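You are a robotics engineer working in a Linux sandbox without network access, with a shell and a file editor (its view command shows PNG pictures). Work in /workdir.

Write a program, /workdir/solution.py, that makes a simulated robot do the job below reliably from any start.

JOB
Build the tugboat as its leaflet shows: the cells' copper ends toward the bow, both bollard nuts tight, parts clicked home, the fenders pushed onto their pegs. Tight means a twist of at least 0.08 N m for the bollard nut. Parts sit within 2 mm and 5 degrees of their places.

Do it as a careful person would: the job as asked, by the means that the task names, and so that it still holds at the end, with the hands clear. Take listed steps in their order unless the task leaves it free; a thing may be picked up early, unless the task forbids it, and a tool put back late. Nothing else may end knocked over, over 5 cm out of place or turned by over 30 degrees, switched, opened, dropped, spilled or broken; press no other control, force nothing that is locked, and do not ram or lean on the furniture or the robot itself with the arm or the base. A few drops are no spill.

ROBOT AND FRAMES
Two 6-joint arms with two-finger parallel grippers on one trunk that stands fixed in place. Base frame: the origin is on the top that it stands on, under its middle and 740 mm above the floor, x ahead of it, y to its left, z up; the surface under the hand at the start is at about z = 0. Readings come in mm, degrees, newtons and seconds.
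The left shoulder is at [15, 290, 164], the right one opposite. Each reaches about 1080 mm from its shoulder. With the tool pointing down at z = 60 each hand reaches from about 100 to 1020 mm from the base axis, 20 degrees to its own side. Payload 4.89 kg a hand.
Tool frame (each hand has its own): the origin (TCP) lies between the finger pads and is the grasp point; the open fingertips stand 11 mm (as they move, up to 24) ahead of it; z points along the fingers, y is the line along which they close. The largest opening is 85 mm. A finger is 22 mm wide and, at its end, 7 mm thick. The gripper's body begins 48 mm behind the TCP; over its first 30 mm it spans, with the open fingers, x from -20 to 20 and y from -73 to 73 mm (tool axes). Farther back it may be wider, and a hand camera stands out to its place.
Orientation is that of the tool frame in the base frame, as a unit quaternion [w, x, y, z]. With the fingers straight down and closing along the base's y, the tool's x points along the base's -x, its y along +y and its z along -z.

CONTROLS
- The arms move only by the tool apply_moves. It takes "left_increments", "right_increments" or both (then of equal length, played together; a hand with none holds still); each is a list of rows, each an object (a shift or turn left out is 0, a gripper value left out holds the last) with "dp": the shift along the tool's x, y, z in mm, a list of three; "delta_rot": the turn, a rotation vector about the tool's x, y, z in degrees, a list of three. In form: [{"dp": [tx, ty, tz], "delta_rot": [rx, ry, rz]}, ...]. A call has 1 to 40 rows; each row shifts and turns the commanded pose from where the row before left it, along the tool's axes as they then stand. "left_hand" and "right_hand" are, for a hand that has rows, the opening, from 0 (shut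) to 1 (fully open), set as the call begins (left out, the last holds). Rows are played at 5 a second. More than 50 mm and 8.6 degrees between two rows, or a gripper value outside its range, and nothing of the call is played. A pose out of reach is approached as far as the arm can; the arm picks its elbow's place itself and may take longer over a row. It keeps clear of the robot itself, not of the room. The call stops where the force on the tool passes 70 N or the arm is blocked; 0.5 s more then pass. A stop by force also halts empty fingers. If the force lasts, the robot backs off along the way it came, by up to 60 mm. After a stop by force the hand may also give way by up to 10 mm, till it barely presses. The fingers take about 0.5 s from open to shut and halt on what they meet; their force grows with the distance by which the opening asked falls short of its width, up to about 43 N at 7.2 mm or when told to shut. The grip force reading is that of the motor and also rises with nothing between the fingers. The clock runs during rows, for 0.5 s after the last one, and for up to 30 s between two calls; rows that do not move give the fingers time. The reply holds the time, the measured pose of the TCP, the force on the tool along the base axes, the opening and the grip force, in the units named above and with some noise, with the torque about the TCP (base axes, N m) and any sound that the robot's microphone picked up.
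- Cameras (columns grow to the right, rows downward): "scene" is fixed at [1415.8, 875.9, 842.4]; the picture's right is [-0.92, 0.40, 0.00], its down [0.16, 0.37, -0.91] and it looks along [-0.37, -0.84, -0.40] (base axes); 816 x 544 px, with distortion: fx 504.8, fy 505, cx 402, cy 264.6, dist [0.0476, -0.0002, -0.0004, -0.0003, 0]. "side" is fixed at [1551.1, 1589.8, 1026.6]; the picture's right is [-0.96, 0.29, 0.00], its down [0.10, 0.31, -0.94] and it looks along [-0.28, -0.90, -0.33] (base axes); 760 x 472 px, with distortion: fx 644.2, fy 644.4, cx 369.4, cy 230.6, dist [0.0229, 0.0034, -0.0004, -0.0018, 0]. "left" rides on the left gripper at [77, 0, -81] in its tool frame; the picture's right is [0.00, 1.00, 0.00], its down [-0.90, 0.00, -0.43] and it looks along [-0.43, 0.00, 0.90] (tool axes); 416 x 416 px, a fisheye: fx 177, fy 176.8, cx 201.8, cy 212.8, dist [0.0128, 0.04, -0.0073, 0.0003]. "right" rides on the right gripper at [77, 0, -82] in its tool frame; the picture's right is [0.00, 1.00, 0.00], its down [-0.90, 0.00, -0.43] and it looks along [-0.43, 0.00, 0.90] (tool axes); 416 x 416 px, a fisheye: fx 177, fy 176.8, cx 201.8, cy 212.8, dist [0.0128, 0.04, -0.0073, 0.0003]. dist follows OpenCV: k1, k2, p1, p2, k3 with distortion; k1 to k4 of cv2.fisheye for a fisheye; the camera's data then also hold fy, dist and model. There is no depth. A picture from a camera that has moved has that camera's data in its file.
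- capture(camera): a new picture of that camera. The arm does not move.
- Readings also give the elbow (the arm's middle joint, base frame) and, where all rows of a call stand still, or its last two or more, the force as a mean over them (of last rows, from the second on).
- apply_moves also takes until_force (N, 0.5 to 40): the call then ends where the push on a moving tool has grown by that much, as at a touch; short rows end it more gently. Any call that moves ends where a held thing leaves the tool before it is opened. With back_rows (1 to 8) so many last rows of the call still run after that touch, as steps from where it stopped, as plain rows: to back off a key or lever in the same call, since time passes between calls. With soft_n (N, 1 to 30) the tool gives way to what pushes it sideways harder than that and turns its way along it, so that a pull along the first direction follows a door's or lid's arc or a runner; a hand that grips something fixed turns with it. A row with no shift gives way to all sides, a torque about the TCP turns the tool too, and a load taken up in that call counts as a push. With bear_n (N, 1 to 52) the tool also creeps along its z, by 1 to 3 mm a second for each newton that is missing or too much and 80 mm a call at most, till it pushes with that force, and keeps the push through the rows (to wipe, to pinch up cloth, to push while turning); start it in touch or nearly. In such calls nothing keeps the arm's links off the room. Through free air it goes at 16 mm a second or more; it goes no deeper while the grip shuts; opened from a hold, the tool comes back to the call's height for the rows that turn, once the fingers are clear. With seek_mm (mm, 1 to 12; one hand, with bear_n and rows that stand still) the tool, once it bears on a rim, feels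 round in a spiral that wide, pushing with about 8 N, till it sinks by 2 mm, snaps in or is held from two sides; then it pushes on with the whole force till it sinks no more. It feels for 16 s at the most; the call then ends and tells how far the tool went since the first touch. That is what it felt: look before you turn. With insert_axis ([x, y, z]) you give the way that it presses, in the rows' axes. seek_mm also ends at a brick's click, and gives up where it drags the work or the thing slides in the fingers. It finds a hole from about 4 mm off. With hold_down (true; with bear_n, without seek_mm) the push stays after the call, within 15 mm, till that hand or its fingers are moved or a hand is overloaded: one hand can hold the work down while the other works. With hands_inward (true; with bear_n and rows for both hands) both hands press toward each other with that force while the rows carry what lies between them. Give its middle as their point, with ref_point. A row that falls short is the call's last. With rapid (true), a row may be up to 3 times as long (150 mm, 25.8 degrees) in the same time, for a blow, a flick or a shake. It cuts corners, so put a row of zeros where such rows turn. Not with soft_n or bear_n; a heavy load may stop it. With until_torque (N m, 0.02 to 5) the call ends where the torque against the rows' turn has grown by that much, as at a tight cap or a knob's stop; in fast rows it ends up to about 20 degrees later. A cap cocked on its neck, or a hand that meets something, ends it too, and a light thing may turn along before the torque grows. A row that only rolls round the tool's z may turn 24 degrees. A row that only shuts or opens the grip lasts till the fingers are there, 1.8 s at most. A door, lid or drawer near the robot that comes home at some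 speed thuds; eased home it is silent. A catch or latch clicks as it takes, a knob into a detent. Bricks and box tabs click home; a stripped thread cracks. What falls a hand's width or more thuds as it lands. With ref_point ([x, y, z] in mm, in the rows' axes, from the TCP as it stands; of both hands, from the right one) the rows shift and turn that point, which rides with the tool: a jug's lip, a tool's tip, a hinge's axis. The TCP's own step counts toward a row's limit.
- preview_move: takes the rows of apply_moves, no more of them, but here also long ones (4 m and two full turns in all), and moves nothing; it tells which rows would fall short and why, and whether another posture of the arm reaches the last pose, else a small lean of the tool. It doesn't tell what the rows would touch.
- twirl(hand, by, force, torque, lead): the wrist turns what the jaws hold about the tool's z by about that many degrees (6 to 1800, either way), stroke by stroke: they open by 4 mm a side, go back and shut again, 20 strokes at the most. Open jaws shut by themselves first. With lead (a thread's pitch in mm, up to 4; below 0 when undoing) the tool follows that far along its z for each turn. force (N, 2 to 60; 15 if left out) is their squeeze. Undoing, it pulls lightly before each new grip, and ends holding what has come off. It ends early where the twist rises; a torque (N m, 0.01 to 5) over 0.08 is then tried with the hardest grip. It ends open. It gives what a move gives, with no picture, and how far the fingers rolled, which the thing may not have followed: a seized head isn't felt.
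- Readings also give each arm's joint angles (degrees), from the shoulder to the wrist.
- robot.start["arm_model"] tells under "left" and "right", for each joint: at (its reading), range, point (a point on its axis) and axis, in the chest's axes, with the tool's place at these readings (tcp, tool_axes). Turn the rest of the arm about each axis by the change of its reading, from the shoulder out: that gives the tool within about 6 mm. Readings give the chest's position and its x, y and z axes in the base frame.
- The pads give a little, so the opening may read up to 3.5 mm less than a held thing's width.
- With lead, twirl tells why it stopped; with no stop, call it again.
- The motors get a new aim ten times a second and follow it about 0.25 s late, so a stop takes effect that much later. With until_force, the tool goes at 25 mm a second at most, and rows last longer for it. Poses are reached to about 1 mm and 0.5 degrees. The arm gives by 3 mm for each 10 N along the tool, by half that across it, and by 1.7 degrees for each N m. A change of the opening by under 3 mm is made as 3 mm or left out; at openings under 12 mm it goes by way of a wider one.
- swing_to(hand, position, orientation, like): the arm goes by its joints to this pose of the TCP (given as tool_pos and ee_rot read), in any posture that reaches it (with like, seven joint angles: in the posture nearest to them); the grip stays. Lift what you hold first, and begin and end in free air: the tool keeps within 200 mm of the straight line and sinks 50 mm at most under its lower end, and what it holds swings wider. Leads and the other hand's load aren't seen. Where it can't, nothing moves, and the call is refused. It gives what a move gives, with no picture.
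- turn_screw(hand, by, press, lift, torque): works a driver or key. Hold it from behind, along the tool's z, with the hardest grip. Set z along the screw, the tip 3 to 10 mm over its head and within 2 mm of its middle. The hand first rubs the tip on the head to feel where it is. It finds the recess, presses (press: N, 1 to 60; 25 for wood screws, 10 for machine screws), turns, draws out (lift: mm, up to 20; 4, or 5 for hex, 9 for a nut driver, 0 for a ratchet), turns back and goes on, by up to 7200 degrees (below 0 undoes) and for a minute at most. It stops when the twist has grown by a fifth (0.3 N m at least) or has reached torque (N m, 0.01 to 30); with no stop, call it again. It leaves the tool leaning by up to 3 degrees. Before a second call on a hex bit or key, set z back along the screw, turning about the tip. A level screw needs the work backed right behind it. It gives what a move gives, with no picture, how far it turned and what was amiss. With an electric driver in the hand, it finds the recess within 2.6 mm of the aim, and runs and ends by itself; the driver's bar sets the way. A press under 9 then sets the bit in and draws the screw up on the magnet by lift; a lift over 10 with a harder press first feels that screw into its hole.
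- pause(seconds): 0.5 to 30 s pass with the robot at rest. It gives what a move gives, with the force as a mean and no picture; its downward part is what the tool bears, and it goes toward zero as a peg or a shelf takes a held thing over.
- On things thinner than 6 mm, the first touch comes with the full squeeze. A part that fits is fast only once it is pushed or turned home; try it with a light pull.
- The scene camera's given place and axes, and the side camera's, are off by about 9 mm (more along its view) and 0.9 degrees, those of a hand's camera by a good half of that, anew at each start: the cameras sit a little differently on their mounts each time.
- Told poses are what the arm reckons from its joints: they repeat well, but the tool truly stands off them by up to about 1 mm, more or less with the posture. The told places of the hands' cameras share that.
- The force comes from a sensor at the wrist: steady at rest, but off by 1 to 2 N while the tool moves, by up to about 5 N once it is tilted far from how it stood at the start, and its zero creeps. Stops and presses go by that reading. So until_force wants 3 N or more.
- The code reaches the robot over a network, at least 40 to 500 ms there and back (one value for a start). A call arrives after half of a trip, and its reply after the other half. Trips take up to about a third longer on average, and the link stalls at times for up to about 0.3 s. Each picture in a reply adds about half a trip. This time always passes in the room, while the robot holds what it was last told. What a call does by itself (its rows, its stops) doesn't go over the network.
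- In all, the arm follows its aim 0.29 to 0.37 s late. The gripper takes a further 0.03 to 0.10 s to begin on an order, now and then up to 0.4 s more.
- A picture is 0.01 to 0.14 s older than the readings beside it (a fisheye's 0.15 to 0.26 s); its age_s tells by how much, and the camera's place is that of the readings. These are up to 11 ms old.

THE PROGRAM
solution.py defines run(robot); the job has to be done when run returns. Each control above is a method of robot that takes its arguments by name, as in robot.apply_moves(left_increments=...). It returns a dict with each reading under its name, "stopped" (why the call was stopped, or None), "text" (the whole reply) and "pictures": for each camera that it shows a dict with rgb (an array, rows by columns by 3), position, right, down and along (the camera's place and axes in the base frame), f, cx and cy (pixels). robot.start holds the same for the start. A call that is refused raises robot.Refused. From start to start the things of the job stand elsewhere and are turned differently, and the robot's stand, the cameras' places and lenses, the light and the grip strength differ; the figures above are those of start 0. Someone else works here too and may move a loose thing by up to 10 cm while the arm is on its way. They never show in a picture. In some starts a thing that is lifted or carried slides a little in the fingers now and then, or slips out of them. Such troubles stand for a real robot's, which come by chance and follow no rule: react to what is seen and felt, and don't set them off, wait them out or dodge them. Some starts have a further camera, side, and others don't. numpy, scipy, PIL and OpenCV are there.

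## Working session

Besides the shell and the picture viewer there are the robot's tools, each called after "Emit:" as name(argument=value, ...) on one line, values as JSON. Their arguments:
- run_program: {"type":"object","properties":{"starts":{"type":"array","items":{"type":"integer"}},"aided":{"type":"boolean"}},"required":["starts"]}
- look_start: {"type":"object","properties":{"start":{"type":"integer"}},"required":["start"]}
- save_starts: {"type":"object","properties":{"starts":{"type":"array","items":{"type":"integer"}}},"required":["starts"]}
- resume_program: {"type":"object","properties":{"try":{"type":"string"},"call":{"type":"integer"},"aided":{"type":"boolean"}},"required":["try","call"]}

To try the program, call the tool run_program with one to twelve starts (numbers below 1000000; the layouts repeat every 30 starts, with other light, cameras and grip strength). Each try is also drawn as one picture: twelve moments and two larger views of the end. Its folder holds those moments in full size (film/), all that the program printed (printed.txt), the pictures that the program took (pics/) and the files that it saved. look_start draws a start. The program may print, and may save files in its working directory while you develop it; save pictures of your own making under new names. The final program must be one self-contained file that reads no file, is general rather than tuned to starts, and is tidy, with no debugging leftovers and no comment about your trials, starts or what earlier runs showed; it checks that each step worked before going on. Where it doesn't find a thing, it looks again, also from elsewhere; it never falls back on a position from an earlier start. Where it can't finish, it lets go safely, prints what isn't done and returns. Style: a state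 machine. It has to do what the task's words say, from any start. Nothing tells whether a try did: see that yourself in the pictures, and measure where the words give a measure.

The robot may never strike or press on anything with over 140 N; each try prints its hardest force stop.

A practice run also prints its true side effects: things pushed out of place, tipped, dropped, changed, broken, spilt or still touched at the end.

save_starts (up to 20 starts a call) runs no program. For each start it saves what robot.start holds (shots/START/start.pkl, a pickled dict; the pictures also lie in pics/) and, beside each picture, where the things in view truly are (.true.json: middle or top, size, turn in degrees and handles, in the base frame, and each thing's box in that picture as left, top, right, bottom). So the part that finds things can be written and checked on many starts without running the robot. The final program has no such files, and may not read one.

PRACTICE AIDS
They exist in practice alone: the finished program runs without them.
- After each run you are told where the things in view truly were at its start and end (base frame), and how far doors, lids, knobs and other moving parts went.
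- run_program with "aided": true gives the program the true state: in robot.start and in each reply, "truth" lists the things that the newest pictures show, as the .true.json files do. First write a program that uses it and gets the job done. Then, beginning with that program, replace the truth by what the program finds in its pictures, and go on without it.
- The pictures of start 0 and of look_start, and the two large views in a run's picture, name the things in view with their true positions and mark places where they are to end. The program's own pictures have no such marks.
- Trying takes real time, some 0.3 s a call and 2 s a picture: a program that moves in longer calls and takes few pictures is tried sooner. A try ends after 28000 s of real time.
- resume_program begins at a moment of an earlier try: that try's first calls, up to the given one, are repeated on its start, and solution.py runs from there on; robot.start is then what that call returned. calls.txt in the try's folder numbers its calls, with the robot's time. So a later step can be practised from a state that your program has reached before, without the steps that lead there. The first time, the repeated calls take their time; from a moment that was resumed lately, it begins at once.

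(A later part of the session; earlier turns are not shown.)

```bash
cd /workdir && cat src/50_arm.py src/60_shop.py
```

```text
# ---------------------------------------------------------------------------------------------
# The arms
# ---------------------------------------------------------------------------------------------

UPPER_ARM, FOREARM, WRIST_LINK, WRIST_BACK, SIDESTEP = 425.0, 392.0, 100.0, 242.0, 134.0
GIVE = 0.27
DOWN = turn(EY, 180)
HAND_BALLS = np.array([(0, 0, -190, 42), (0, 0, -150, 42), (0, 0, -110, 45), (75, 0, -102, 28),
                       (-40, 0, -100, 27), (0, 40, -75, 36), (0, -40, -75, 36), (0, 0, -10, 40)], float)


class Trouble(Exception):
    """A step did not go as it should."""


class Slipped(Trouble):
    """A hand has lost what it held."""


class Strayed(Trouble):
    """The boat is not where it was."""


def stance(point, yaw, tilt=0.0, seen_at=(0, 0, 0)):
    """A pose of the tool that has a point at a place of its own frame. Tilt lowers the camera."""
    return shift(*point) @ turn(EZ, yaw) @ turn(EY, -tilt) @ DOWN @ shift(*-np.array(seen_at, float))


def slant(tool):
    return angle(tool[:3, 2], -EZ)


def way_in(tool):
    """The steepest way down that keeps to the plane of the pads."""
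    return unit(tool[2, 1] * tool[:3, 1] - EZ)


def gap(shape, pose, others, limit):
    """How far a placed shape is from other (shape, pose) pairs, if that is under the limit."""
    least, corners = limit, carry(pose, shape.corners)
    low, high = corners.min(0) - limit, corners.max(0) + limit
    for other, place in others:
        theirs = carry(place, other.corners)
        if (theirs.min(0) < high).all() and (theirs.max(0) > low).all():
            points = carry(inverse(pose) @ place, other.cloud)
            near = ((points > shape.corners.min(0) - limit) & (points < shape.corners.max(0) + limit)).all(1)
            least = min(least, shape.distance(points[near]).min(initial=limit))
            near = ((corners > theirs.min(0) - limit) & (corners < theirs.max(0) + limit)).all(1)
            least = min(least, other.distance(carry(inverse(place), corners[near])).min(initial=limit))
    return least


class Hand:
    """One arm with its gripper and camera, and its latest readings."""

    def __init__(self, name, side, start):
        self.name, self.side, self.camera = name, side, Camera()
        self.base = np.add(start["arm_model"][name]["point"][0], start["chest position"])
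        self.load = self.grasp = None
        self.read(start)

    def read(self, reply):
        w, *xyz = reply[f"{self.name}_ee_rot"]
        self.pose = shift(*reply[f"{self.name}_tool_pos"])
        self.pose[:3, :3] = Rotation.from_quat([*xyz, w]).as_matrix()
        self.opening = reply[f"{self.name}_grip_width"]
        self.force = np.array(reply[f"{self.name}_contact_force"])

    def posture(self, tool, spare=8.0):
        """The wrist's roll and balls that cover the arm at a pose, or None where it has no reach to spare."""
        wrist = tool[:3, 3] - WRIST_BACK * tool[:3, 2] - self.base
        if np.hypot(*wrist[:2]) < 2 * SIDESTEP:
            return None
        swing = np.arctan2(wrist[1], wrist[0]) + self.side * np.arcsin(SIDESTEP / np.hypot(*wrist[:2]))
        ahead, left = np.array([np.cos(swing), np.sin(swing), 0]), np.array([-np.sin(swing), np.cos(swing), 0])
        link = np.cross(tool[:3, 2], left)
        knuckle = wrist - WRIST_LINK * unit(link)
        reach = np.hypot(knuckle @ ahead, knuckle[2])
        if np.linalg.norm(link) < 0.45 or not 200 < reach < UPPER_ARM + FOREARM - spare:
            return None
        lift = np.arctan2(knuckle[2], knuckle @ ahead) + np.arccos(
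            (reach ** 2 + UPPER_ARM ** 2 - FOREARM ** 2) / (2 * reach * UPPER_ARM))
        elbow, inward = UPPER_ARM * (np.cos(lift) * ahead + np.sin(lift) * EZ), -self.side * SIDESTEP * left
        limbs = ((0.7 * inward, 1.18 * inward, 66, 3), (1.03 * inward, 1.03 * inward + elbow, 66, 18),
                 (1.1 * inward + elbow, elbow, 58, 3), (elbow, knuckle - inward, 40, 10),
                 (knuckle - 1.1 * inward, knuckle + 0.1 * inward, 48, 5),
                 (1.1 * knuckle - 0.1 * wrist, 1.1 * wrist - 0.1 * knuckle, 47, 4))
        balls = [np.linspace([*(self.base + a), r], [*(self.base + b), r], n) for a, b, r, n in limbs]
        balls.append(np.column_stack([carry(tool, HAND_BALLS[:, :3]), HAND_BALLS[:, 3]]))
        return heading([-tool[:3, 0] @ link, -tool[:3, 1] @ link]), np.concatenate(balls)

    def line(self, start, goal, step, turning=8.0):
        """Poses on the straight way between two, rolled the way that the wrist's range allows."""
        swing = unit(np.cross(start[:3, 2], goal[:3, 2])) * angle(start[:3, 2], goal[:3, 2])
        twist = spin(inverse(turn(swing, 1) @ start) @ goal)[2]

        def at(share):
            pose = turn(swing, share) @ start @ turn(EZ, twist * share)
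            pose[:3, 3] = start[:3, 3] + share * (goal - start)[:3, 3]
            return pose

        rolls = [posture[0] for posture in map(self.posture, map(at, np.linspace(0, 1, 5))) if posture]
        if rolls:
            twist += np.unwrap(rolls, period=360)[-1] - rolls[-1]
        count = max(np.linalg.norm((goal - start)[:3, 3]) / step, np.hypot(np.linalg.norm(swing), twist) / turning)
        return [at(share) for share in np.linspace(0, 1, int(count) + 2)[1:]]


class Body:
    """The robot's moves, and the room that they need."""

    def __init__(self, robot):
        self.robot = robot
        self.left, self.right = Hand("left", 1, robot.start), Hand("right", -1, robot.start)
        self.hands = self.left, self.right
        self.clicked = False

    def other(self, hand):
        return self.right if hand is self.left else self.left

    def note(self, reply):
        for hand in self.hands:
            hand.read(reply)
        self.clicked |= any(sound in str(reply.get("heard")) for sound in ("snap", "click"))
        for hand in self.hands:
            if hand.load and ("left the tool" in (reply["stopped"] or "") or hand.opening < 0.7 * hand.grasp.width - 2.5):
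                raise Slipped(f"the {hand.load.kind.name} slipped out of the fingers")
        return reply["stopped"]

    def play(self, hand, path, opening=None, **options):
        """Lead a hand through poses. Returns why it was stopped, or None."""
        steps = [inverse(a) @ b for a, b in zip([hand.pose] + path, path)]
        rows = [{"dp": np.round(s[:3, 3], 4).tolist(), "delta_rot": np.round(spin(s), 4).tolist()} for s in steps]
        if opening is not None:
            options[f"{hand.name}_hand"] = float(np.clip(opening / WIDEST, 0, 1))
        for first in range(0, len(rows), 40):
            options[f"{hand.name}_increments"] = rows[first:first + 40]
            stopped = self.note(self.robot.apply_moves(**options))
            if stopped:
                return stopped
        return None

    def still(self, hand, rows=1, opening=None, **options):
        return self.play(hand, [hand.pose] * rows, opening, **options)

    def go(self, hand, path, opening=None):
        stopped = self.play(hand, path + path[-1:], opening)
        if stopped or np.linalg.norm((hand.pose - path[-1])[:3, 3]) > 20:
            raise Trouble(stopped or f"the {hand.name} hand fell short")

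    def settle(self, hand, goal, within=0.3):
        """Get to a nearby pose as exactly as the arm can."""
        for _ in range(4):
            if np.linalg.norm((hand.pose - goal)[:3, 3]) < within and abs(spin(inverse(goal) @ hand.pose)).max() < 0.7 * within:
                break
            self.go(hand, hand.line(hand.pose, goal, 15))

    def lift(self, hand, by):
        """Draw a hand straight up, also from where it bears on something."""
        goal = raised(hand.pose, by)
        for _ in range(2):
            if goal[2, 3] - hand.pose[2, 3] > 3:
                self.play(hand, hand.line(hand.pose, goal, 8) + [goal])

    def feel(self, hand, goal, force=4.0):
        """Go slowly toward a pose. Returns whether something was met on the way."""
        return bool(self.play(hand, hand.line(hand.pose, goal, 4, 2), until_force=force))

    def bear(self, hand, way, force, **options):
        """Push a way with a force."""
        axis = np.round(way @ hand.pose[:3, :3], 4).tolist()
        return self.still(hand, 12, bear_n=force, insert_axis=axis, **options)

    def ease(self, hand, way, zero):
        """Take a push off again, so that the arm doesn't spring when the fingers open."""
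        for _ in range(3):
            push = (zero - hand.force) @ way
            if push > 6:
                goal = shift(*-GIVE * push * way) @ hand.pose
                self.play(hand, hand.line(hand.pose, goal, 4) + [goal])

    def snap(self, hand):
        picture = self.robot.capture(camera=hand.name)["pictures"][hand.name]
        return View(picture, hand.camera, hand.pose, hand.opening)

# ---------------------------------------------------------------------------------------------
# What is known to be on the bench, and getting about over it
# ---------------------------------------------------------------------------------------------

CRUISE, FARTHEST_ACROSS = 62.0, 270.0
LENS = (77, 0, -81)


def from_board(points):
    """How far points of the leaflet's frame are from its board."""
    local = carry(turn(EY, 30), points - (-77.5, 0, 135))
    return np.linalg.norm(np.maximum(np.abs(local) - (3, 210, 150), 0), axis=1)


class Shop(Body):
    """The robot among the things that it has seen."""

    def __init__(self, robot):
        super().__init__(robot)
        self.boat = None
        self.fixtures = {}
        self.loose = []

    def others(self, *without):
        things = [self.boat, *self.fixtures.values(), *self.loose]
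        return [thing.placed for thing in things if thing and thing not in without]

    def arm_gap(self, hand, tool, caution=1.0, slid=0.0):
        """How far the arm, but for the fingers, keeps from the leaflet slid so far. Minus infinity out of reach."""
        posture = hand.posture(tool, 10 + 35 * caution)
        if posture is None or abs(posture[0]) > 175 - 10 * caution or hand.side * tool[1, 3] < -FARTHEST_ACROSS:
            return -np.inf
        if LEAFLET not in self.fixtures:
            return np.inf
        centres, radii = posture[1][:, :3], posture[1][:, 3]
        arm = slice(-len(HAND_BALLS))
        by_boat = np.linalg.norm((centres - self.boat.pose[:3, 3])[:, :2], axis=1) < 120
        if (centres[:, 2] - radii < np.where(by_boat, self.boat.kind.shape.corners[:, 2].max() + 25, 60))[arm].any():
            return -np.inf
        return (from_board(carry(inverse(self.fixtures[LEAFLET].pose), centres) - slid * EY) - radii)[:-1].min()

    def apart(self, hand, tool, theirs):
        """How far the arms keep from each other with their tools at these poses."""
        postures = hand.posture(tool), self.other(hand).posture(theirs)
        if None in postures:
            return np.inf
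        (_, a), (_, b) = postures
        return (cdist(a[:, :3], b[:, :3]) - a[:, 3:] - b[:, 3]).min()

    def free_way(self, hand, start, goal, opening):
        """The corners of a way up, across and down to a pose, or None. A part is carried as low as can be."""
        shapes = [(gripper(round(opening)), np.eye(4))] + ([hand.load.placed] if hand.load else [])
        floor, others = CRUISE * (np.linalg.norm((goal - start)[:2, 3]) > 70 and not hand.load), self.others()
        allowed = min(5.0, *(self.arm_gap(hand, tool, 0) - 3 for tool in (start, goal)))

        def clear(tool):
            return (self.arm_gap(hand, tool, 0.1) > allowed and self.apart(hand, tool, self.other(hand).pose) > 8
                    and all(carry(tool @ place, shape.corners)[:, 2].min() > floor
                            and gap(shape, tool @ place, others, 14) > 12 for shape, place in shapes))

        for level in min(start[2, 3], goal[2, 3]) + np.arange(0, 450, 15):
            up, over = (raised(pose, max(level - pose[2, 3], 0)) for pose in (start, goal))
            if clear(up) and clear(over) and all(map(clear, hand.line(up, over, 30))):
                return [up, over, goal]
        return None

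    def travel(self, hand, goal, opening=None):
        """Go to a pose by a free way, if need be by way of the hand's own side of the bench."""
        wide = hand.opening if opening is None else opening
        ways = [self.free_way(hand, hand.pose, goal, wide)]
        if None in ways:
            via = stance((470, hand.side * 220, 300), 0)
            ways = [self.free_way(hand, hand.pose, via, wide), self.free_way(hand, via, goal, wide)]
        if None in ways:
            raise Trouble(f"no free way for the {hand.name} hand")
        step = 22 if hand.load else 45
        for up, over, end in ways:
            if up[2, 3] > hand.pose[2, 3] + 1:
                self.go(hand, hand.line(hand.pose, up, step))
            down = [over] + hand.line(over, end, step) if over[2, 3] > end[2, 3] + 1 else []
            self.go(hand, hand.line(hand.pose, over, step) + down, opening)

    def home(self, hand, slid=0.0):
        """The arm's room and the pose as far to its own side as the leaflet allows, also when slid so far."""
        homes = [stance((x, hand.side * y, z), 0) for x, y, z in (
            (480, 500, 300), (500, 440, 380), (520, 390, 460), (540, 350, 520), (520, 310, 540))]
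        rooms = [min(self.arm_gap(hand, home), self.arm_gap(hand, home, slid=slid), 25) for home in homes]
        return max(rooms), homes[np.argmax(rooms)]

    def park(self, hand, slid=0.0):
        _, home = self.home(hand, slid)
        if np.linalg.norm((hand.pose - home)[:3, 3]) > 10:
            self.travel(hand, home)

    def vantage(self, hand, point, tool, others):
        """A pose to look at a point from: the one given, or that leant or raised to where there is room."""
        leans = [turn(EZ, 0)] + [turn(axis, by) for by in (10, 20, 30)
                                 for axis in (-EY, hand.side * EX, unit(hand.side * EX - EY))]
        for height, lean in itertools.product((0, 30, 70), leans):
            leant = shift(*point + height * EZ) @ lean @ shift(*-point) @ tool
            eye = carry(leant, LENS)
            if self.arm_gap(hand, leant) > 10 and gap(gripper(WIDEST), leant, self.others(), 14) > 12 and (
                    sight(eye, unit(point - eye)[None], others)[0][0] > np.linalg.norm(point - eye) - 8):
                return leant
        return None

    def look(self, hand, aims, past=()):
        """Pictures from such poses as there is room for, with a free sight past some things.

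        An aim holds the arguments of stance.
        """
        self.park(self.other(hand))
        views = []
        for aim in aims:
            tool = self.vantage(hand, np.array(aim[0], float), stance(*aim), past)
            if tool is not None:
                self.travel(hand, tool, WIDEST)
                views.append(self.snap(hand))
        return views
```

```bash
cd /workdir && cat src/40_find.py && grep -h -o "TROUBLE.*" runs/02[2-8]_start*/trace.txt | sort | uniq -c | sort -rn | head -30; cat dev/hook.py
```

```text
# ---------------------------------------------------------------------------------------------
# Finding things
# ---------------------------------------------------------------------------------------------

GRID, SPOTS = 3.0, 24
SURE = 0.3


@dataclass(eq=False)
class Thing:
    kind: Kind
    pose: np.ndarray

    @property
    def placed(self):
        return self.kind.shape, self.pose

    @property
    def middle(self):
        return carry(self.pose, self.kind.shape.middle)

    def overlaps(self, other):
        return any(a.kind.shape.distance(carry(inverse(a.pose), b.middle[None]))[0] < 2
                   for a, b in ((self, other), (other, self)))


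def ground(points, others):
    """The level and the paint of whatever is uppermost at each point's place on the bench."""
    eye = np.append(points[:, :2].mean(0), 2e4)
    rays = unit(points * (1, 1, 0) - eye)
    depths, paints = sight(eye, rays, others)
    return np.maximum(eye[2] + depths * rays[:, 2], 0), paints


def mismatch(kind, a, b):
    """The angle between two poses of a part, leaving out the turns that don't change it."""
    twins = [a] + [a @ twin for twin in kind.twins]
    if kind.round:
        return min(angle(twin[:3, 2], b[:3, 2]) for twin in twins)
    return min(np.linalg.norm(spin(inverse(twin) @ b)) for twin in twins)


def guises(kind, pose):
    """All the poses that are the same to a part. Those of a round one begin with its y level."""
    twins = [pose] + [pose @ twin for twin in kind.twins]
    if not kind.round:
        return twins
    return [twin @ turn(EZ, heading(-twin[2, :2]) + roll) for twin in twins for roll in range(0, 360, 15)]


def end_for_end(kind, pose):
    """A pose turned half round about the part's middle, in which it may look much the same."""
    middle = kind.shape.middle
    return pose @ shift(*middle) @ (OVER if kind.round else ABOUT) @ shift(*-middle)


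def resting(kind, down, yaw):
    """The pose of a part that lies on a level surface with its middle over the origin."""
    axis = np.cross(down, -EZ)
    tip = turn(unit(axis) if axis.any() else EX, angle(np.array(down, float), -EZ))
    pose = turn(EZ, yaw) @ tip @ shift(*-kind.shape.middle)
    return shift(z=-carry(pose, kind.shape.corners)[:, 2].min()) @ pose


@functools.lru_cache(maxsize=None)
def restings(kind):
    poses = []
    for down, yaw in itertools.product(kind.downs, range(0, 360, 30)):
        pose = resting(kind, down, yaw)
        if all(mismatch(kind, pose, other) > 12 for other in poses):
            poses.append(pose)
    return poses


def unrest(kind, others):
    """A cost for steps from a pose that leave a part afloat, sunk in or leaning for no reason."""
    def cost(pose, steps):
        points = carry(pose, kind.shape.cloud[::1 + len(kind.shape.cloud) // 250])
        levers = points - carry(pose, kind.shape.middle)
        levels, _ = ground(points - 2.5 * unit(levers * (1, 1, 0)), others)
        turns = np.radians(steps[:, 3:])
        rise = steps[:, 2:3] + turns @ np.cross(levers, EZ).T
        gap = (points[:, 2] - levels + rise).min(1) / 3
        downs = unit(np.cross(turns, EZ) - EZ) @ pose[:3, :3]
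        if kind.round:
            downs = np.column_stack([np.hypot(downs[:, 0], downs[:, 1]), 0 * gap, downs[:, 2]])
        known = unit(np.array(kind.downs, float))
        known = np.vstack([known, *(carry(twin, known) for twin in kind.twins)])
        lean = np.linalg.norm(downs[:, None] - known, axis=2).min(1) / (0.6 if np.ptp(levels) > 3 else 0.12)
        return 0.15 * gap ** 2 / (1 + gap ** 2) + 0.12 * lean ** 2 / (1 + lean ** 2)
    return cost


def nearest(views, point, count):
    """The views that show a point, the closest first."""
    showing = [view for view in views if view.shows(point[None])[0]]
    return sorted(showing, key=lambda view: np.linalg.norm(view.eye - point))[:count]


def by_leaflet(points, others, margin=0.0):
    """Which points are over or under the leaflet, whose print is easily taken for a part."""
    near = np.zeros(len(points), bool)
    for x, y, _ in (carry(inverse(pose), points).T for shape, pose in others if shape is LEAFLET.shape):
        near |= (x < margin) & (abs(y) < 210 + margin)
    return near


class Patch:
    """A stretch of the bench, and the pixels at which some views show it."""

    def __init__(self, views, middle, half, others, ceiling=22.0):
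        ticks = [np.arange(m - h, m + h + 1, GRID) for m, h in zip(middle, half)]
        self.size = tuple(map(len, ticks))
        self.points = np.array(list(itertools.product(*ticks, [0.0])))
        self.points[:, 2], paints = ground(self.points, others)
        self.open = (self.points[:, 2] < ceiling) & (paints != WOOD) & ~by_leaflet(self.points, others, 8)
        self.views, self.samples = views, []
        over = self.points + 9 * EZ
        for view in views:
            seen = np.flatnonzero(view.sees(over, others) & self.open)
            weight = (200 / np.linalg.norm(over[seen] - view.eye, axis=1)) ** 4
            self.samples.append((seen, weight, view.cells(view.pixels(over[seen]))))

    def spots(self, kind, others, count=SPOTS):
        """The likeliest places for a kind of part: where its colours show, or edges on what should be bare."""
        areas = np.bincount(kind.shape.skin[:, 7].astype(int), kind.shape.skin[:, 6])[:ANY]
        paints = np.flatnonzero(areas > 0.1 * areas.sum())[:, None]
        sums = np.tile([-0.05, 0.05, 0, 0.05], (len(self.points), 1))
        for view, (seen, weight, cells) in zip(self.views, self.samples):
            odds, bare = view.odds(paints, cells, others).max(0).clip(-1), weight * view.bare(others)[cells]
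            sums[seen] += np.column_stack([weight * odds, weight, bare * view.ridges[:, cells].max(0) / 255, bare])
        sums[:, 0] /= sums[:, 1]
        sums = cv2.GaussianBlur(sums.reshape(*self.size, 4), (0, 0), 0.33 * kind.shape.radius / GRID).reshape(-1, 4)
        merit = sums[:, 0] + 2.5 * sums[:, 2] / sums[:, 3]
        spots = []
        while len(spots) < count and merit.max() > -0.5:
            spots.append(self.points[merit.argmax()])
            merit[np.linalg.norm((self.points - spots[-1])[:, :2], axis=1) < max(kind.shape.radius, 18)] = -9
        return spots


def rate(kind, pose, views, others):
    """What the pictures say for a part that lies so, and that as a share of the most they could."""
    total, most = scores(kind.shape, pose, views, others=others)
    middle = carry(pose, kind.shape.middle[None])
    buried = any(shape.distance(carry(inverse(place), middle))[0] < 0 for shape, place in others)
    total = total[0] - most * (unrest(kind, others)(pose, np.zeros((1, 6)))[0] + buried + by_leaflet(middle, others)[0])
    return total, total / (most + 20)


def polish(kind, pose, views, others, rough=1.0):
    spread = rough * np.array([2.5, 2.5, 2.5, 8, 8, 8]) * np.repeat([1, min(1, 25 / kind.shape.radius)], 3)
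    return climb(kind.shape, pose, views, spread, others, cost=unrest(kind, others))


def guesses(kind, spot, views, others, kept):
    """Unlike poses in which a part may lie at a spot, each drawn onto the pictures."""
    reach = 6 + 0.3 * min(kind.shape.radius, 50)
    ticks = np.linspace(-reach, reach, 9)
    steps = np.array(list(itertools.product(ticks, ticks, (0,), (0,), (0,), (-10, 0, 10))))
    around = spot + np.insert(circle((0, 0), 0.6 * kind.shape.radius, 8), 2, 0, axis=1)
    levels = np.unique(np.round(np.quantile(ground(around, others)[0], (0.15, 0.85)) / 4.5) * 4.5)
    trials = []
    for rest, level in itertools.product(restings(kind), levels):
        pose = shift(*spot[:2], level) @ rest
        total, _ = scores(kind.shape, pose, views[:3], steps, others)
        trials.append((total.max(), nudge(pose, steps[total.argmax()], carry(pose, kind.shape.middle))))
    picked = []
    for _, pose in sorted(trials, key=lambda trial: -trial[0]):
        if len(picked) < kept and all(mismatch(kind, pose, other) > 25 for other in picked):
            picked.append(pose)
    return [polish(kind, pose, views, others) for pose in picked]


def identify(kind, spot, views, others, expected):
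    """The pose in which a part best explains the pictures of a spot, with its rating."""
    poses = guesses(kind, spot, views, others, 4)
    poses += [polish(kind, thing.pose, views, others) for thing in expected if thing.kind is kind]
    pose = max(poses, key=lambda pose: rate(kind, pose, views, others)[0])
    pose = polish(kind, pose, views, others, 0.6)
    return *rate(kind, pose, views, others), pose


def recognise(kinds, spot, views, others, *expected):
    """For each of some kinds, the thing that explains the pictures of a spot, and its share against its rivals."""
    finds = [(identify(kind, spot, views, others, expected), kind) for kind in kinds]
    top = max(1, *(total for (total, _, _), _ in finds))
    return [(share * max(total / top, 0) ** 2, Thing(kind, pose)) for (total, share, pose), kind in finds]


def scrutinise(thing, views, others):
    """How a thing lies, from close views: its edges have to fit and its faces to be evenly coloured."""
    kind = thing.kind
    poses = [polish(kind, pose, views, others, 0.6) for pose in guesses(kind, thing.middle * (1, 1, 0), views, others, 14)]
    poses.append(thing.pose)
    best = max(poses, key=lambda pose: rate(kind, pose, views, others)[0])
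    poses.append(polish(kind, end_for_end(kind, best), views, others, 0.6))
    totals = np.array([rate(kind, pose, views, others)[0] for pose in poses])
    blotches = np.array([blotchiness(kind.shape, pose, views, thing.middle, 1.4 * kind.shape.radius, others)
                         for pose in poses])
    return poses[np.argmax(totals / totals.max() - 5 * blotches / len(views))]


def search(wanted, patch, others):
    """The likeliest things on a patch, up to the wanted number of each kind."""
    finds, tried = [], []

    def best(least):
        things = []
        for share, thing in sorted(finds, key=lambda find: -find[0]):
            room = sum(other.kind is thing.kind for other in things) < wanted[thing.kind]
            if share > least and room and not any(thing.overlaps(other) for other in things):
                things.append(thing)
        return things

    total = sum(wanted.values())
    ranked = itertools.zip_longest(*(patch.spots(kind, others) for kind in wanted))
    for spot in (spot for rank in ranked for spot in rank if spot is not None):
        views = nearest(patch.views, spot, 4)
        if len(best(1.8 * SURE)) < total and len(views) > 1 and all(np.linalg.norm(spot - s) > 12 for s in tried):
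            tried.append(spot)
            finds += recognise(wanted, spot, views, others)
    return best(0.3 * SURE)


def take_stock(wanted, patch, mat, others):
    """Search the rack, then group by group, so that each find explains its part of the pictures."""
    racked = []
    for slot in RACK:
        views = nearest(patch.views, (mat @ slot)[:3, 3], 4)
        pose = climb(FENDER.shape, mat @ slot, views, (1, 1, 1, 3, 3, 3), others)
        racked.append((rate(FENDER, pose, views, others)[1], pose))
    racked = sorted(racked, key=lambda find: -find[0])[:wanted[FENDER]]
    things = [Thing(FENDER, pose) for share, pose in racked if share > SURE]
    wanted = wanted - Counter({FENDER: len(things)})
    for group in ALIKE:
        known = others + [thing.placed for thing in things]
        things += search({kind: wanted[kind] for kind in group if wanted[kind]}, patch, known)
    return things


def level_out(thing, views, others):
    """The exact pose of a thing. One that lies nearly flat on level ground lies quite flat."""
    kind, pose = thing.kind, fit(thing.kind.shape, thing.pose, views, (1, 1, 1, 3, 3, 3), others)
    points = carry(pose, kind.shape.corners)
    levels, _ = ground(points, others)
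    for guise, down in itertools.product(guises(kind, pose), unit(np.array(kind.downs, float))):
        below = guise[:3, :3] @ down
        if angle(below, -EZ) < 4.5 and np.ptp(levels) < 1 and abs(points[:, 2].min() - levels[0]) < 2.5:
            pose = nudge(guise, np.r_[0, 0, 0, np.degrees(np.cross(below, -EZ))], thing.middle)
            pose = raised(pose, levels[0] - carry(pose, kind.shape.corners)[:, 2].min())
            return fit(kind.shape, pose, views, (1, 1, 0.1, 0.1, 0.1, 3), others)
    return pose


def balance(views, mat):
    """Learn a camera's colour cast from the green of the mat."""
    points = carry(mat, [(x, y, 0) for x in range(-140, 141, 10) for y in range(-300, 301, 10)])
    colours = np.concatenate([sample(view.smooth, view.pixels(points[view.shows(points)])) for view in views])
    tints = colours / (colours.mean(1, keepdims=True) + 1)
    tint = np.median(tints, axis=0)
    tint = np.median(tints[np.linalg.norm(tints - tint, axis=1) < 0.1], axis=0)
    views[0].camera.cast = tint / tint.mean() / MAT_TINT
    for view in views:
        vars(view).pop("colours", None)


def find_boat(kind, patch, others):
    """The pose of the boat, which stands level on the mat somewhere on a patch, or None."""
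    steps = np.array(list(itertools.product(range(-40, 41, 10), range(-40, 41, 10), (0,), (0,), (0,), (-10, 0, 10))))
    shape, trials, views = kind.shape, [], patch.views
    for spot, yaw in itertools.product(patch.spots(kind, others, 3), range(0, 360, 30)):
        pose = shift(*spot[:2], MAT_TOP) @ turn(EZ, yaw)
        total, _ = scores(shape, pose, views, steps, others)
        trials.append((total.max(), nudge(pose, steps[total.argmax()], carry(pose, shape.middle))))
    finds = []
    for _, pose in sorted(trials, key=lambda trial: -trial[0])[:4]:
        for reach in (15, 6):
            pose = climb(shape, pose, views, reach * np.array([1, 1, 0, 0, 0, 0.4]), others)
        total, most = scores(shape, pose, views, others=others)
        finds.append((total[0], total[0] > 0.42 * most, pose))
    _, sure, pose = max(finds, key=lambda find: find[0], default=(0, False, None))
    return pose if sure else None


def find_fixtures(hull, views):
    """The poses of the bench's front edge, the mat and the leaflet, sought round the hull."""
    others = [(HULL.shape, hull)]
    x, y = hull[:2, 3]
    for kind, pose, spread in ((WORKMAT, shift(x + 62, y, MAT_TOP), (20, 20, 0, 0, 0, 2)),
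                               (BENCHTOP, shift(x + 260, y), (40, 0, 0, 0, 0, 2)),
                               (LEAFLET, shift(x - 135, y / 2), (20, 50, 0, 0, 0, 4))):
        for rough in (1, 1, 0.4):
            pose = climb(kind.shape, pose, views, rough * np.array(spread), others)
        others.append((kind.shape, pose))
    return others
      1 TROUBLE Trouble('there is no room to look') t561 v82
      1 TROUBLE Trouble('there is no room to look') t488 v71
      1 TROUBLE Trouble('there is no room to look') t447 v55
      1 TROUBLE Trouble('there is no room to look') t333 v56
      1 TROUBLE Trouble('there is no room to look') t280 v46
      1 TROUBLE Trouble('there is no room to look') t246 v43
      1 TROUBLE Trouble('there is no room to look') t243 v43
      1 TROUBLE Trouble('there is no room to look') t171 v32
      1 TROUBLE Trouble('there is no room to look') t158 v33
      1 TROUBLE Trouble('there is no room to look') t156 v33
      1 TROUBLE Trouble('there is no room to look') t154 v36
      1 TROUBLE Trouble('there is no room to look') t150 v32
      1 TROUBLE Trouble('there is no room to look') t149 v32
      1 TROUBLE Trouble('there is no room to look') t148 v33
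      1 TROUBLE Trouble('there is no room to look') t142 v33
      1 TROUBLE Trouble('there is no room to look') t1369 v148
      1 TROUBLE Trouble('the wheelhouse does not go in') t1317 v162
      1 TROUBLE Trouble('the wheelhouse does not go in') t1129 v147
      1 TROUBLE Trouble('the stern nut does not go in') t991 v143
      1 TROUBLE Trouble('the stern nut does not go in') t1067 v150
      1 TROUBLE Trouble('the roof does not go in') t1726 v187
      1 TROUBLE Trouble('the roof does not go in') t1633 v181
      1 TROUBLE Trouble('the roof does not go in') t1548 v175
      1 TROUBLE Trouble('the roof does not go in') t1454 v169
      1 TROUBLE Trouble('the roof does not go in') t1370 v163
      1 TROUBLE Trouble('the roof does not go in') t1278 v157
      1 TROUBLE Trouble('the fingers met something over the winch') t1468 v144
      1 TROUBLE Trouble('the fingers met something over the winch') t1431 v140
      1 TROUBLE Trouble('the fingers met something over the winch') t1402 v136
      1 TROUBLE Trouble('the fingers met something over the winch') t1379 v132

import pickle, time, inspect, os, sys
np.set_printoptions(suppress=True, precision=1, linewidth=200)
_n = [0]; _calls = [0]; _B = [None]; _state = ['']; _truth = {}
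KN = {k.name: k for k in [k for g in ALIKE for k in g] + [WORKMAT, BENCHTOP, LEAFLET]}
_tr = open('trace.txt', 'w', buffering=1)
_tally = Counter()
def log(*a): print(*a, file=_tr)
Builder.done = property(lambda self: SEATS.index(self.todo[0]) if self.todo else len(SEATS))
def _dump(self):
    return dict(boat=self.boat and self.boat.pose, fix={k.name: t.pose for k, t in self.fixtures.items()}, loose=[(t.kind.name, t.pose) for t in self.loose], done=self.done, order=[s.name for s in SEATS], fitted=self.fitted,
                cams={h.name: (h.camera.mount, h.camera.cast) for h in self.hands}, surveys=self.surveys, home=self.leaflet_home)
def _s(self, hand):
    r = self.robot.capture(camera=hand.name); p = r["pictures"][hand.name]; _calls[0] += 1
    q = dict(p); q['tool'] = (hand.pose[:3, 3], hand.pose[:3, :3]); q['width'] = hand.opening; q['truth'] = r.get('truth')
    if q['truth']: _truth['now'] = q['truth']
    q['state'] = dict(_dump(self), mount=hand.camera.mount, cast=hand.camera.cast, load=hand.load and (hand.load.kind.name, hand.load.pose))
    pickle.dump(q, open(f'v{_n[0]:03d}_{hand.name[0]}_{_state[0]}.pkl', 'wb')); _n[0] += 1
    v = View(p, hand.camera, hand.pose, hand.opening); v.truth = q['truth']; return v
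Body.snap = _s
_note = Body.note
def _nt(self, r):
    _calls[0] += 1
    x = [k + ' ' + str(v) for k, v in r.items() if 'leant' in k]
    if x: log('   LEANT', x, r['clock'], r['left_tool_pos'], r['right_tool_pos']); _tally['LEANT'] += 1
    self.clock = r['clock']
    try: return _note(self, r)
    finally:
        fs = [f for f in inspect.stack(0)[1:5] if f.function in ('feel', 'bear', 'twirl', 'ease')]
        extra = {k: v for k, v in r.items() if not k.startswith(('left', 'right', 'chest', 'text', 'clock', 'stopped', 'pictures', 'truth', 'hardest', 'stops so'))}
        if fs or r['stopped'] or extra:
            f = fs[-1] if fs else None; h = f.frame.f_locals['hand'] if f else self.hand or self.left
            what = (f.function + str(f.frame.f_locals.get('force', '')) + ('seek' if 'seek_mm' in f.frame.f_locals.get('options', {}) else '')) if f else 'go'
            e = ''
            if _state[0] in ('insert', 'start_nut', 'tighten') and h is self.hand and h.grasp: e = f'err {(h.pose - self.seated_tool())[:3, 3] @ self.boat.pose[:3, :3]}'
            else: e = f'at {h.pose[:3, 3]}'
            log(f"    {what} {h.name[0]} {e} F{h.force} w{h.opening}", (r['stopped'] or '')[:150].replace('the force on the tool changed by as much as was asked; the commanded pose now lies on the row', 'TOUCH|').split('|')[0].replace('stopped in row', 'row'), extra or '')
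Body.note = _nt
_still = Body.still
def _st(self, hand, rows=1, opening=None, **o):
    try: return _still(self, hand, rows, opening, **o)
    finally:
        if opening is not None and _state[0] == 'pick': log(f'    grip {opening} -> w{hand.opening} at {hand.pose[:3, 3]} F{hand.force}')
Body.still = _st
def _true(kind, at):
    c = [t for t in _truth.get('now', []) if t['name'].endswith(kind.name)]
    return min(c, key=lambda t: np.linalg.norm(t['centre'] - at)) if c else None
import fcntl, ctypes, gc
_libc = ctypes.CDLL(None)
class _Slot:
    def __init__(self, name): self.name, self.f = name, None
    def __enter__(self): _held[:] = [self]
    def take(self):
        while self.f is None:
            for k in range(4):
                f = open(f'/workdir/dev/lock{k}', 'a')
                try: fcntl.flock(f, fcntl.LOCK_EX | fcntl.LOCK_NB); self.f = f; return
                except OSError: f.close()
            select.select([], [], [], 0.5)
    def __exit__(self, *a):
        gc.collect(); _libc.malloc_trim(0)
        if self.f: self.f.close()
import select
_held = []
_pi = Patch.__init__
def _p(self, *a, **k):
    if _held: _held[0].take()
    _pi(self, *a, **k)
Patch.__init__ = _p
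def _wrap(name, f):
    def g(self):
        _state[0] = name; t0 = time.process_time(); v0 = _n[0]; done = self.done
        if name == 'choose': pickle.dump(dict(_dump(self), model=self.model), open(f'c{_calls[0]:04d}_{self.done}.st', 'wb'))
        try:
            with _Slot(name): nxt = f(self)
        except Exception as e:
            log(f'  {name} TROUBLE {e!r} t{getattr(self, "clock", 0):.0f} v{v0}'); _tally[f'{done}{name}'] += 1; raise
        info = ''
        if name == 'tick_off': return nxt
        if name == 'choose':
            if self.done < len(SEATS): log(f'== {self.done} {self.seat.name} call {_calls[0]} t{getattr(self, "clock", 0):.0f}')
            return nxt
        if name in ('examine', 'hunt') and self.part:
            t = _true(self.part.kind, self.part.middle)
            info = f'{self.part.kind.name} {self.part.middle} up {self.part.pose[2, :3].round(2).tolist()}' + (f" dtrue {t['centre'] - self.part.middle} tilt {t['tilt']}" if t else '')
        if name in ('pick', 'align') and self.hand.load:
            h = self.hand; m = h.load.middle; t = _true(h.load.kind, carry(h.pose, m))
            info = f'{h.name[0]} tilt {slant(h.pose):.0f} yaw {heading(-h.pose[:2, 0]):.0f} load {m} ry {spin(h.load.pose).round(0)}'
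            if name == 'align': info = info.split(' ry')[0] + ' slip %.2f/%.2f %s %s' % self.report + f' boat {self.boat.pose[:2, 3]} {heading(self.boat.pose[:2, 0]):.1f}' + (f" dtrue {(t['centre'] - carry(h.pose, m)) @ h.pose[:3, :3]}" if t else '')
        if name in ('make_room', 'put_leaflet_back', 'calibrate'): L = self.fixtures[LEAFLET].pose; info = f'leaflet {L[:2, 3]} {spin(L)[2]:.1f}'
        if name == 'check':
            s = SEATS[done]; t = _true(s.kind, (self.boat.pose @ s.pose)[:3, 3]); o, a, r = self.report
            info = f'off {o[0]} {r[0]:.2f} free {o[1]} ang {a:.0f} {r[1]:.2f} boat {self.boat.pose[:2, 3]} {heading(self.boat.pose[:2, 0]):.1f}' + (f" true {carry(inverse(self.boat.pose), t['centre']) - carry(s.pose, s.kind.shape.middle)}" if t else '')
        if name not in ('route', 'judge'): log(f'  {name}>{nxt and nxt.__name__} v{v0} cpu{time.process_time() - t0:.0f} {info}')
        return nxt
    g.__name__ = name
    return g
for _k, _f in list(vars(Builder).items()):
    if inspect.isfunction(_f) and list(inspect.signature(_f).parameters) == ['self'] and _k not in ('shortfall', 'note_fixtures', 'slide_needed'): setattr(Builder, _k, _wrap(_k, _f))
_fast = Builder.is_fast
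def _if(self, hand):
    r = _fast(self, hand); log('    is_fast', r, 'stays %.2f comes %.2f' % self.report); return r
Builder.is_fast = _if
_init = Builder.__init__
def _i(self, robot):
    st = None
    if os.path.exists('/workdir/dev/resume.txt') and robot.start['clock'] > 5:
        f = open('/workdir/dev/resume.txt').read().strip(); st = pickle.load(open(f, 'rb')); robot.start['arm_model'] = st['model']
        _calls[0] = int(os.path.basename(f)[1:5])
    _init(self, robot); self.model = robot.start['arm_model']
    if st:
        self.todo, self.surveys = SEATS[st['done']:], st['surveys']; self.boat = Thing(boat_with(SEATS[:self.done]), st['boat'])
        self.fixtures = {KN[k]: Thing(KN[k], x) for k, x in st['fix'].items()}; self.loose = [Thing(KN[k], x) for k, x in st['loose']]
        for h in self.hands: h.camera.mount, h.camera.cast = st['cams'][h.name]
        self.leaflet_home = st.get('home')
        self.wake = self.resume = self.choose
Builder.__init__ = _i
_run = run
def run(robot):
    _run(robot); import resource; print('troubles', dict(_tally), 'MB', resource.getrusage(resource.RUSAGE_SELF).ru_maxrss // 1024)
```

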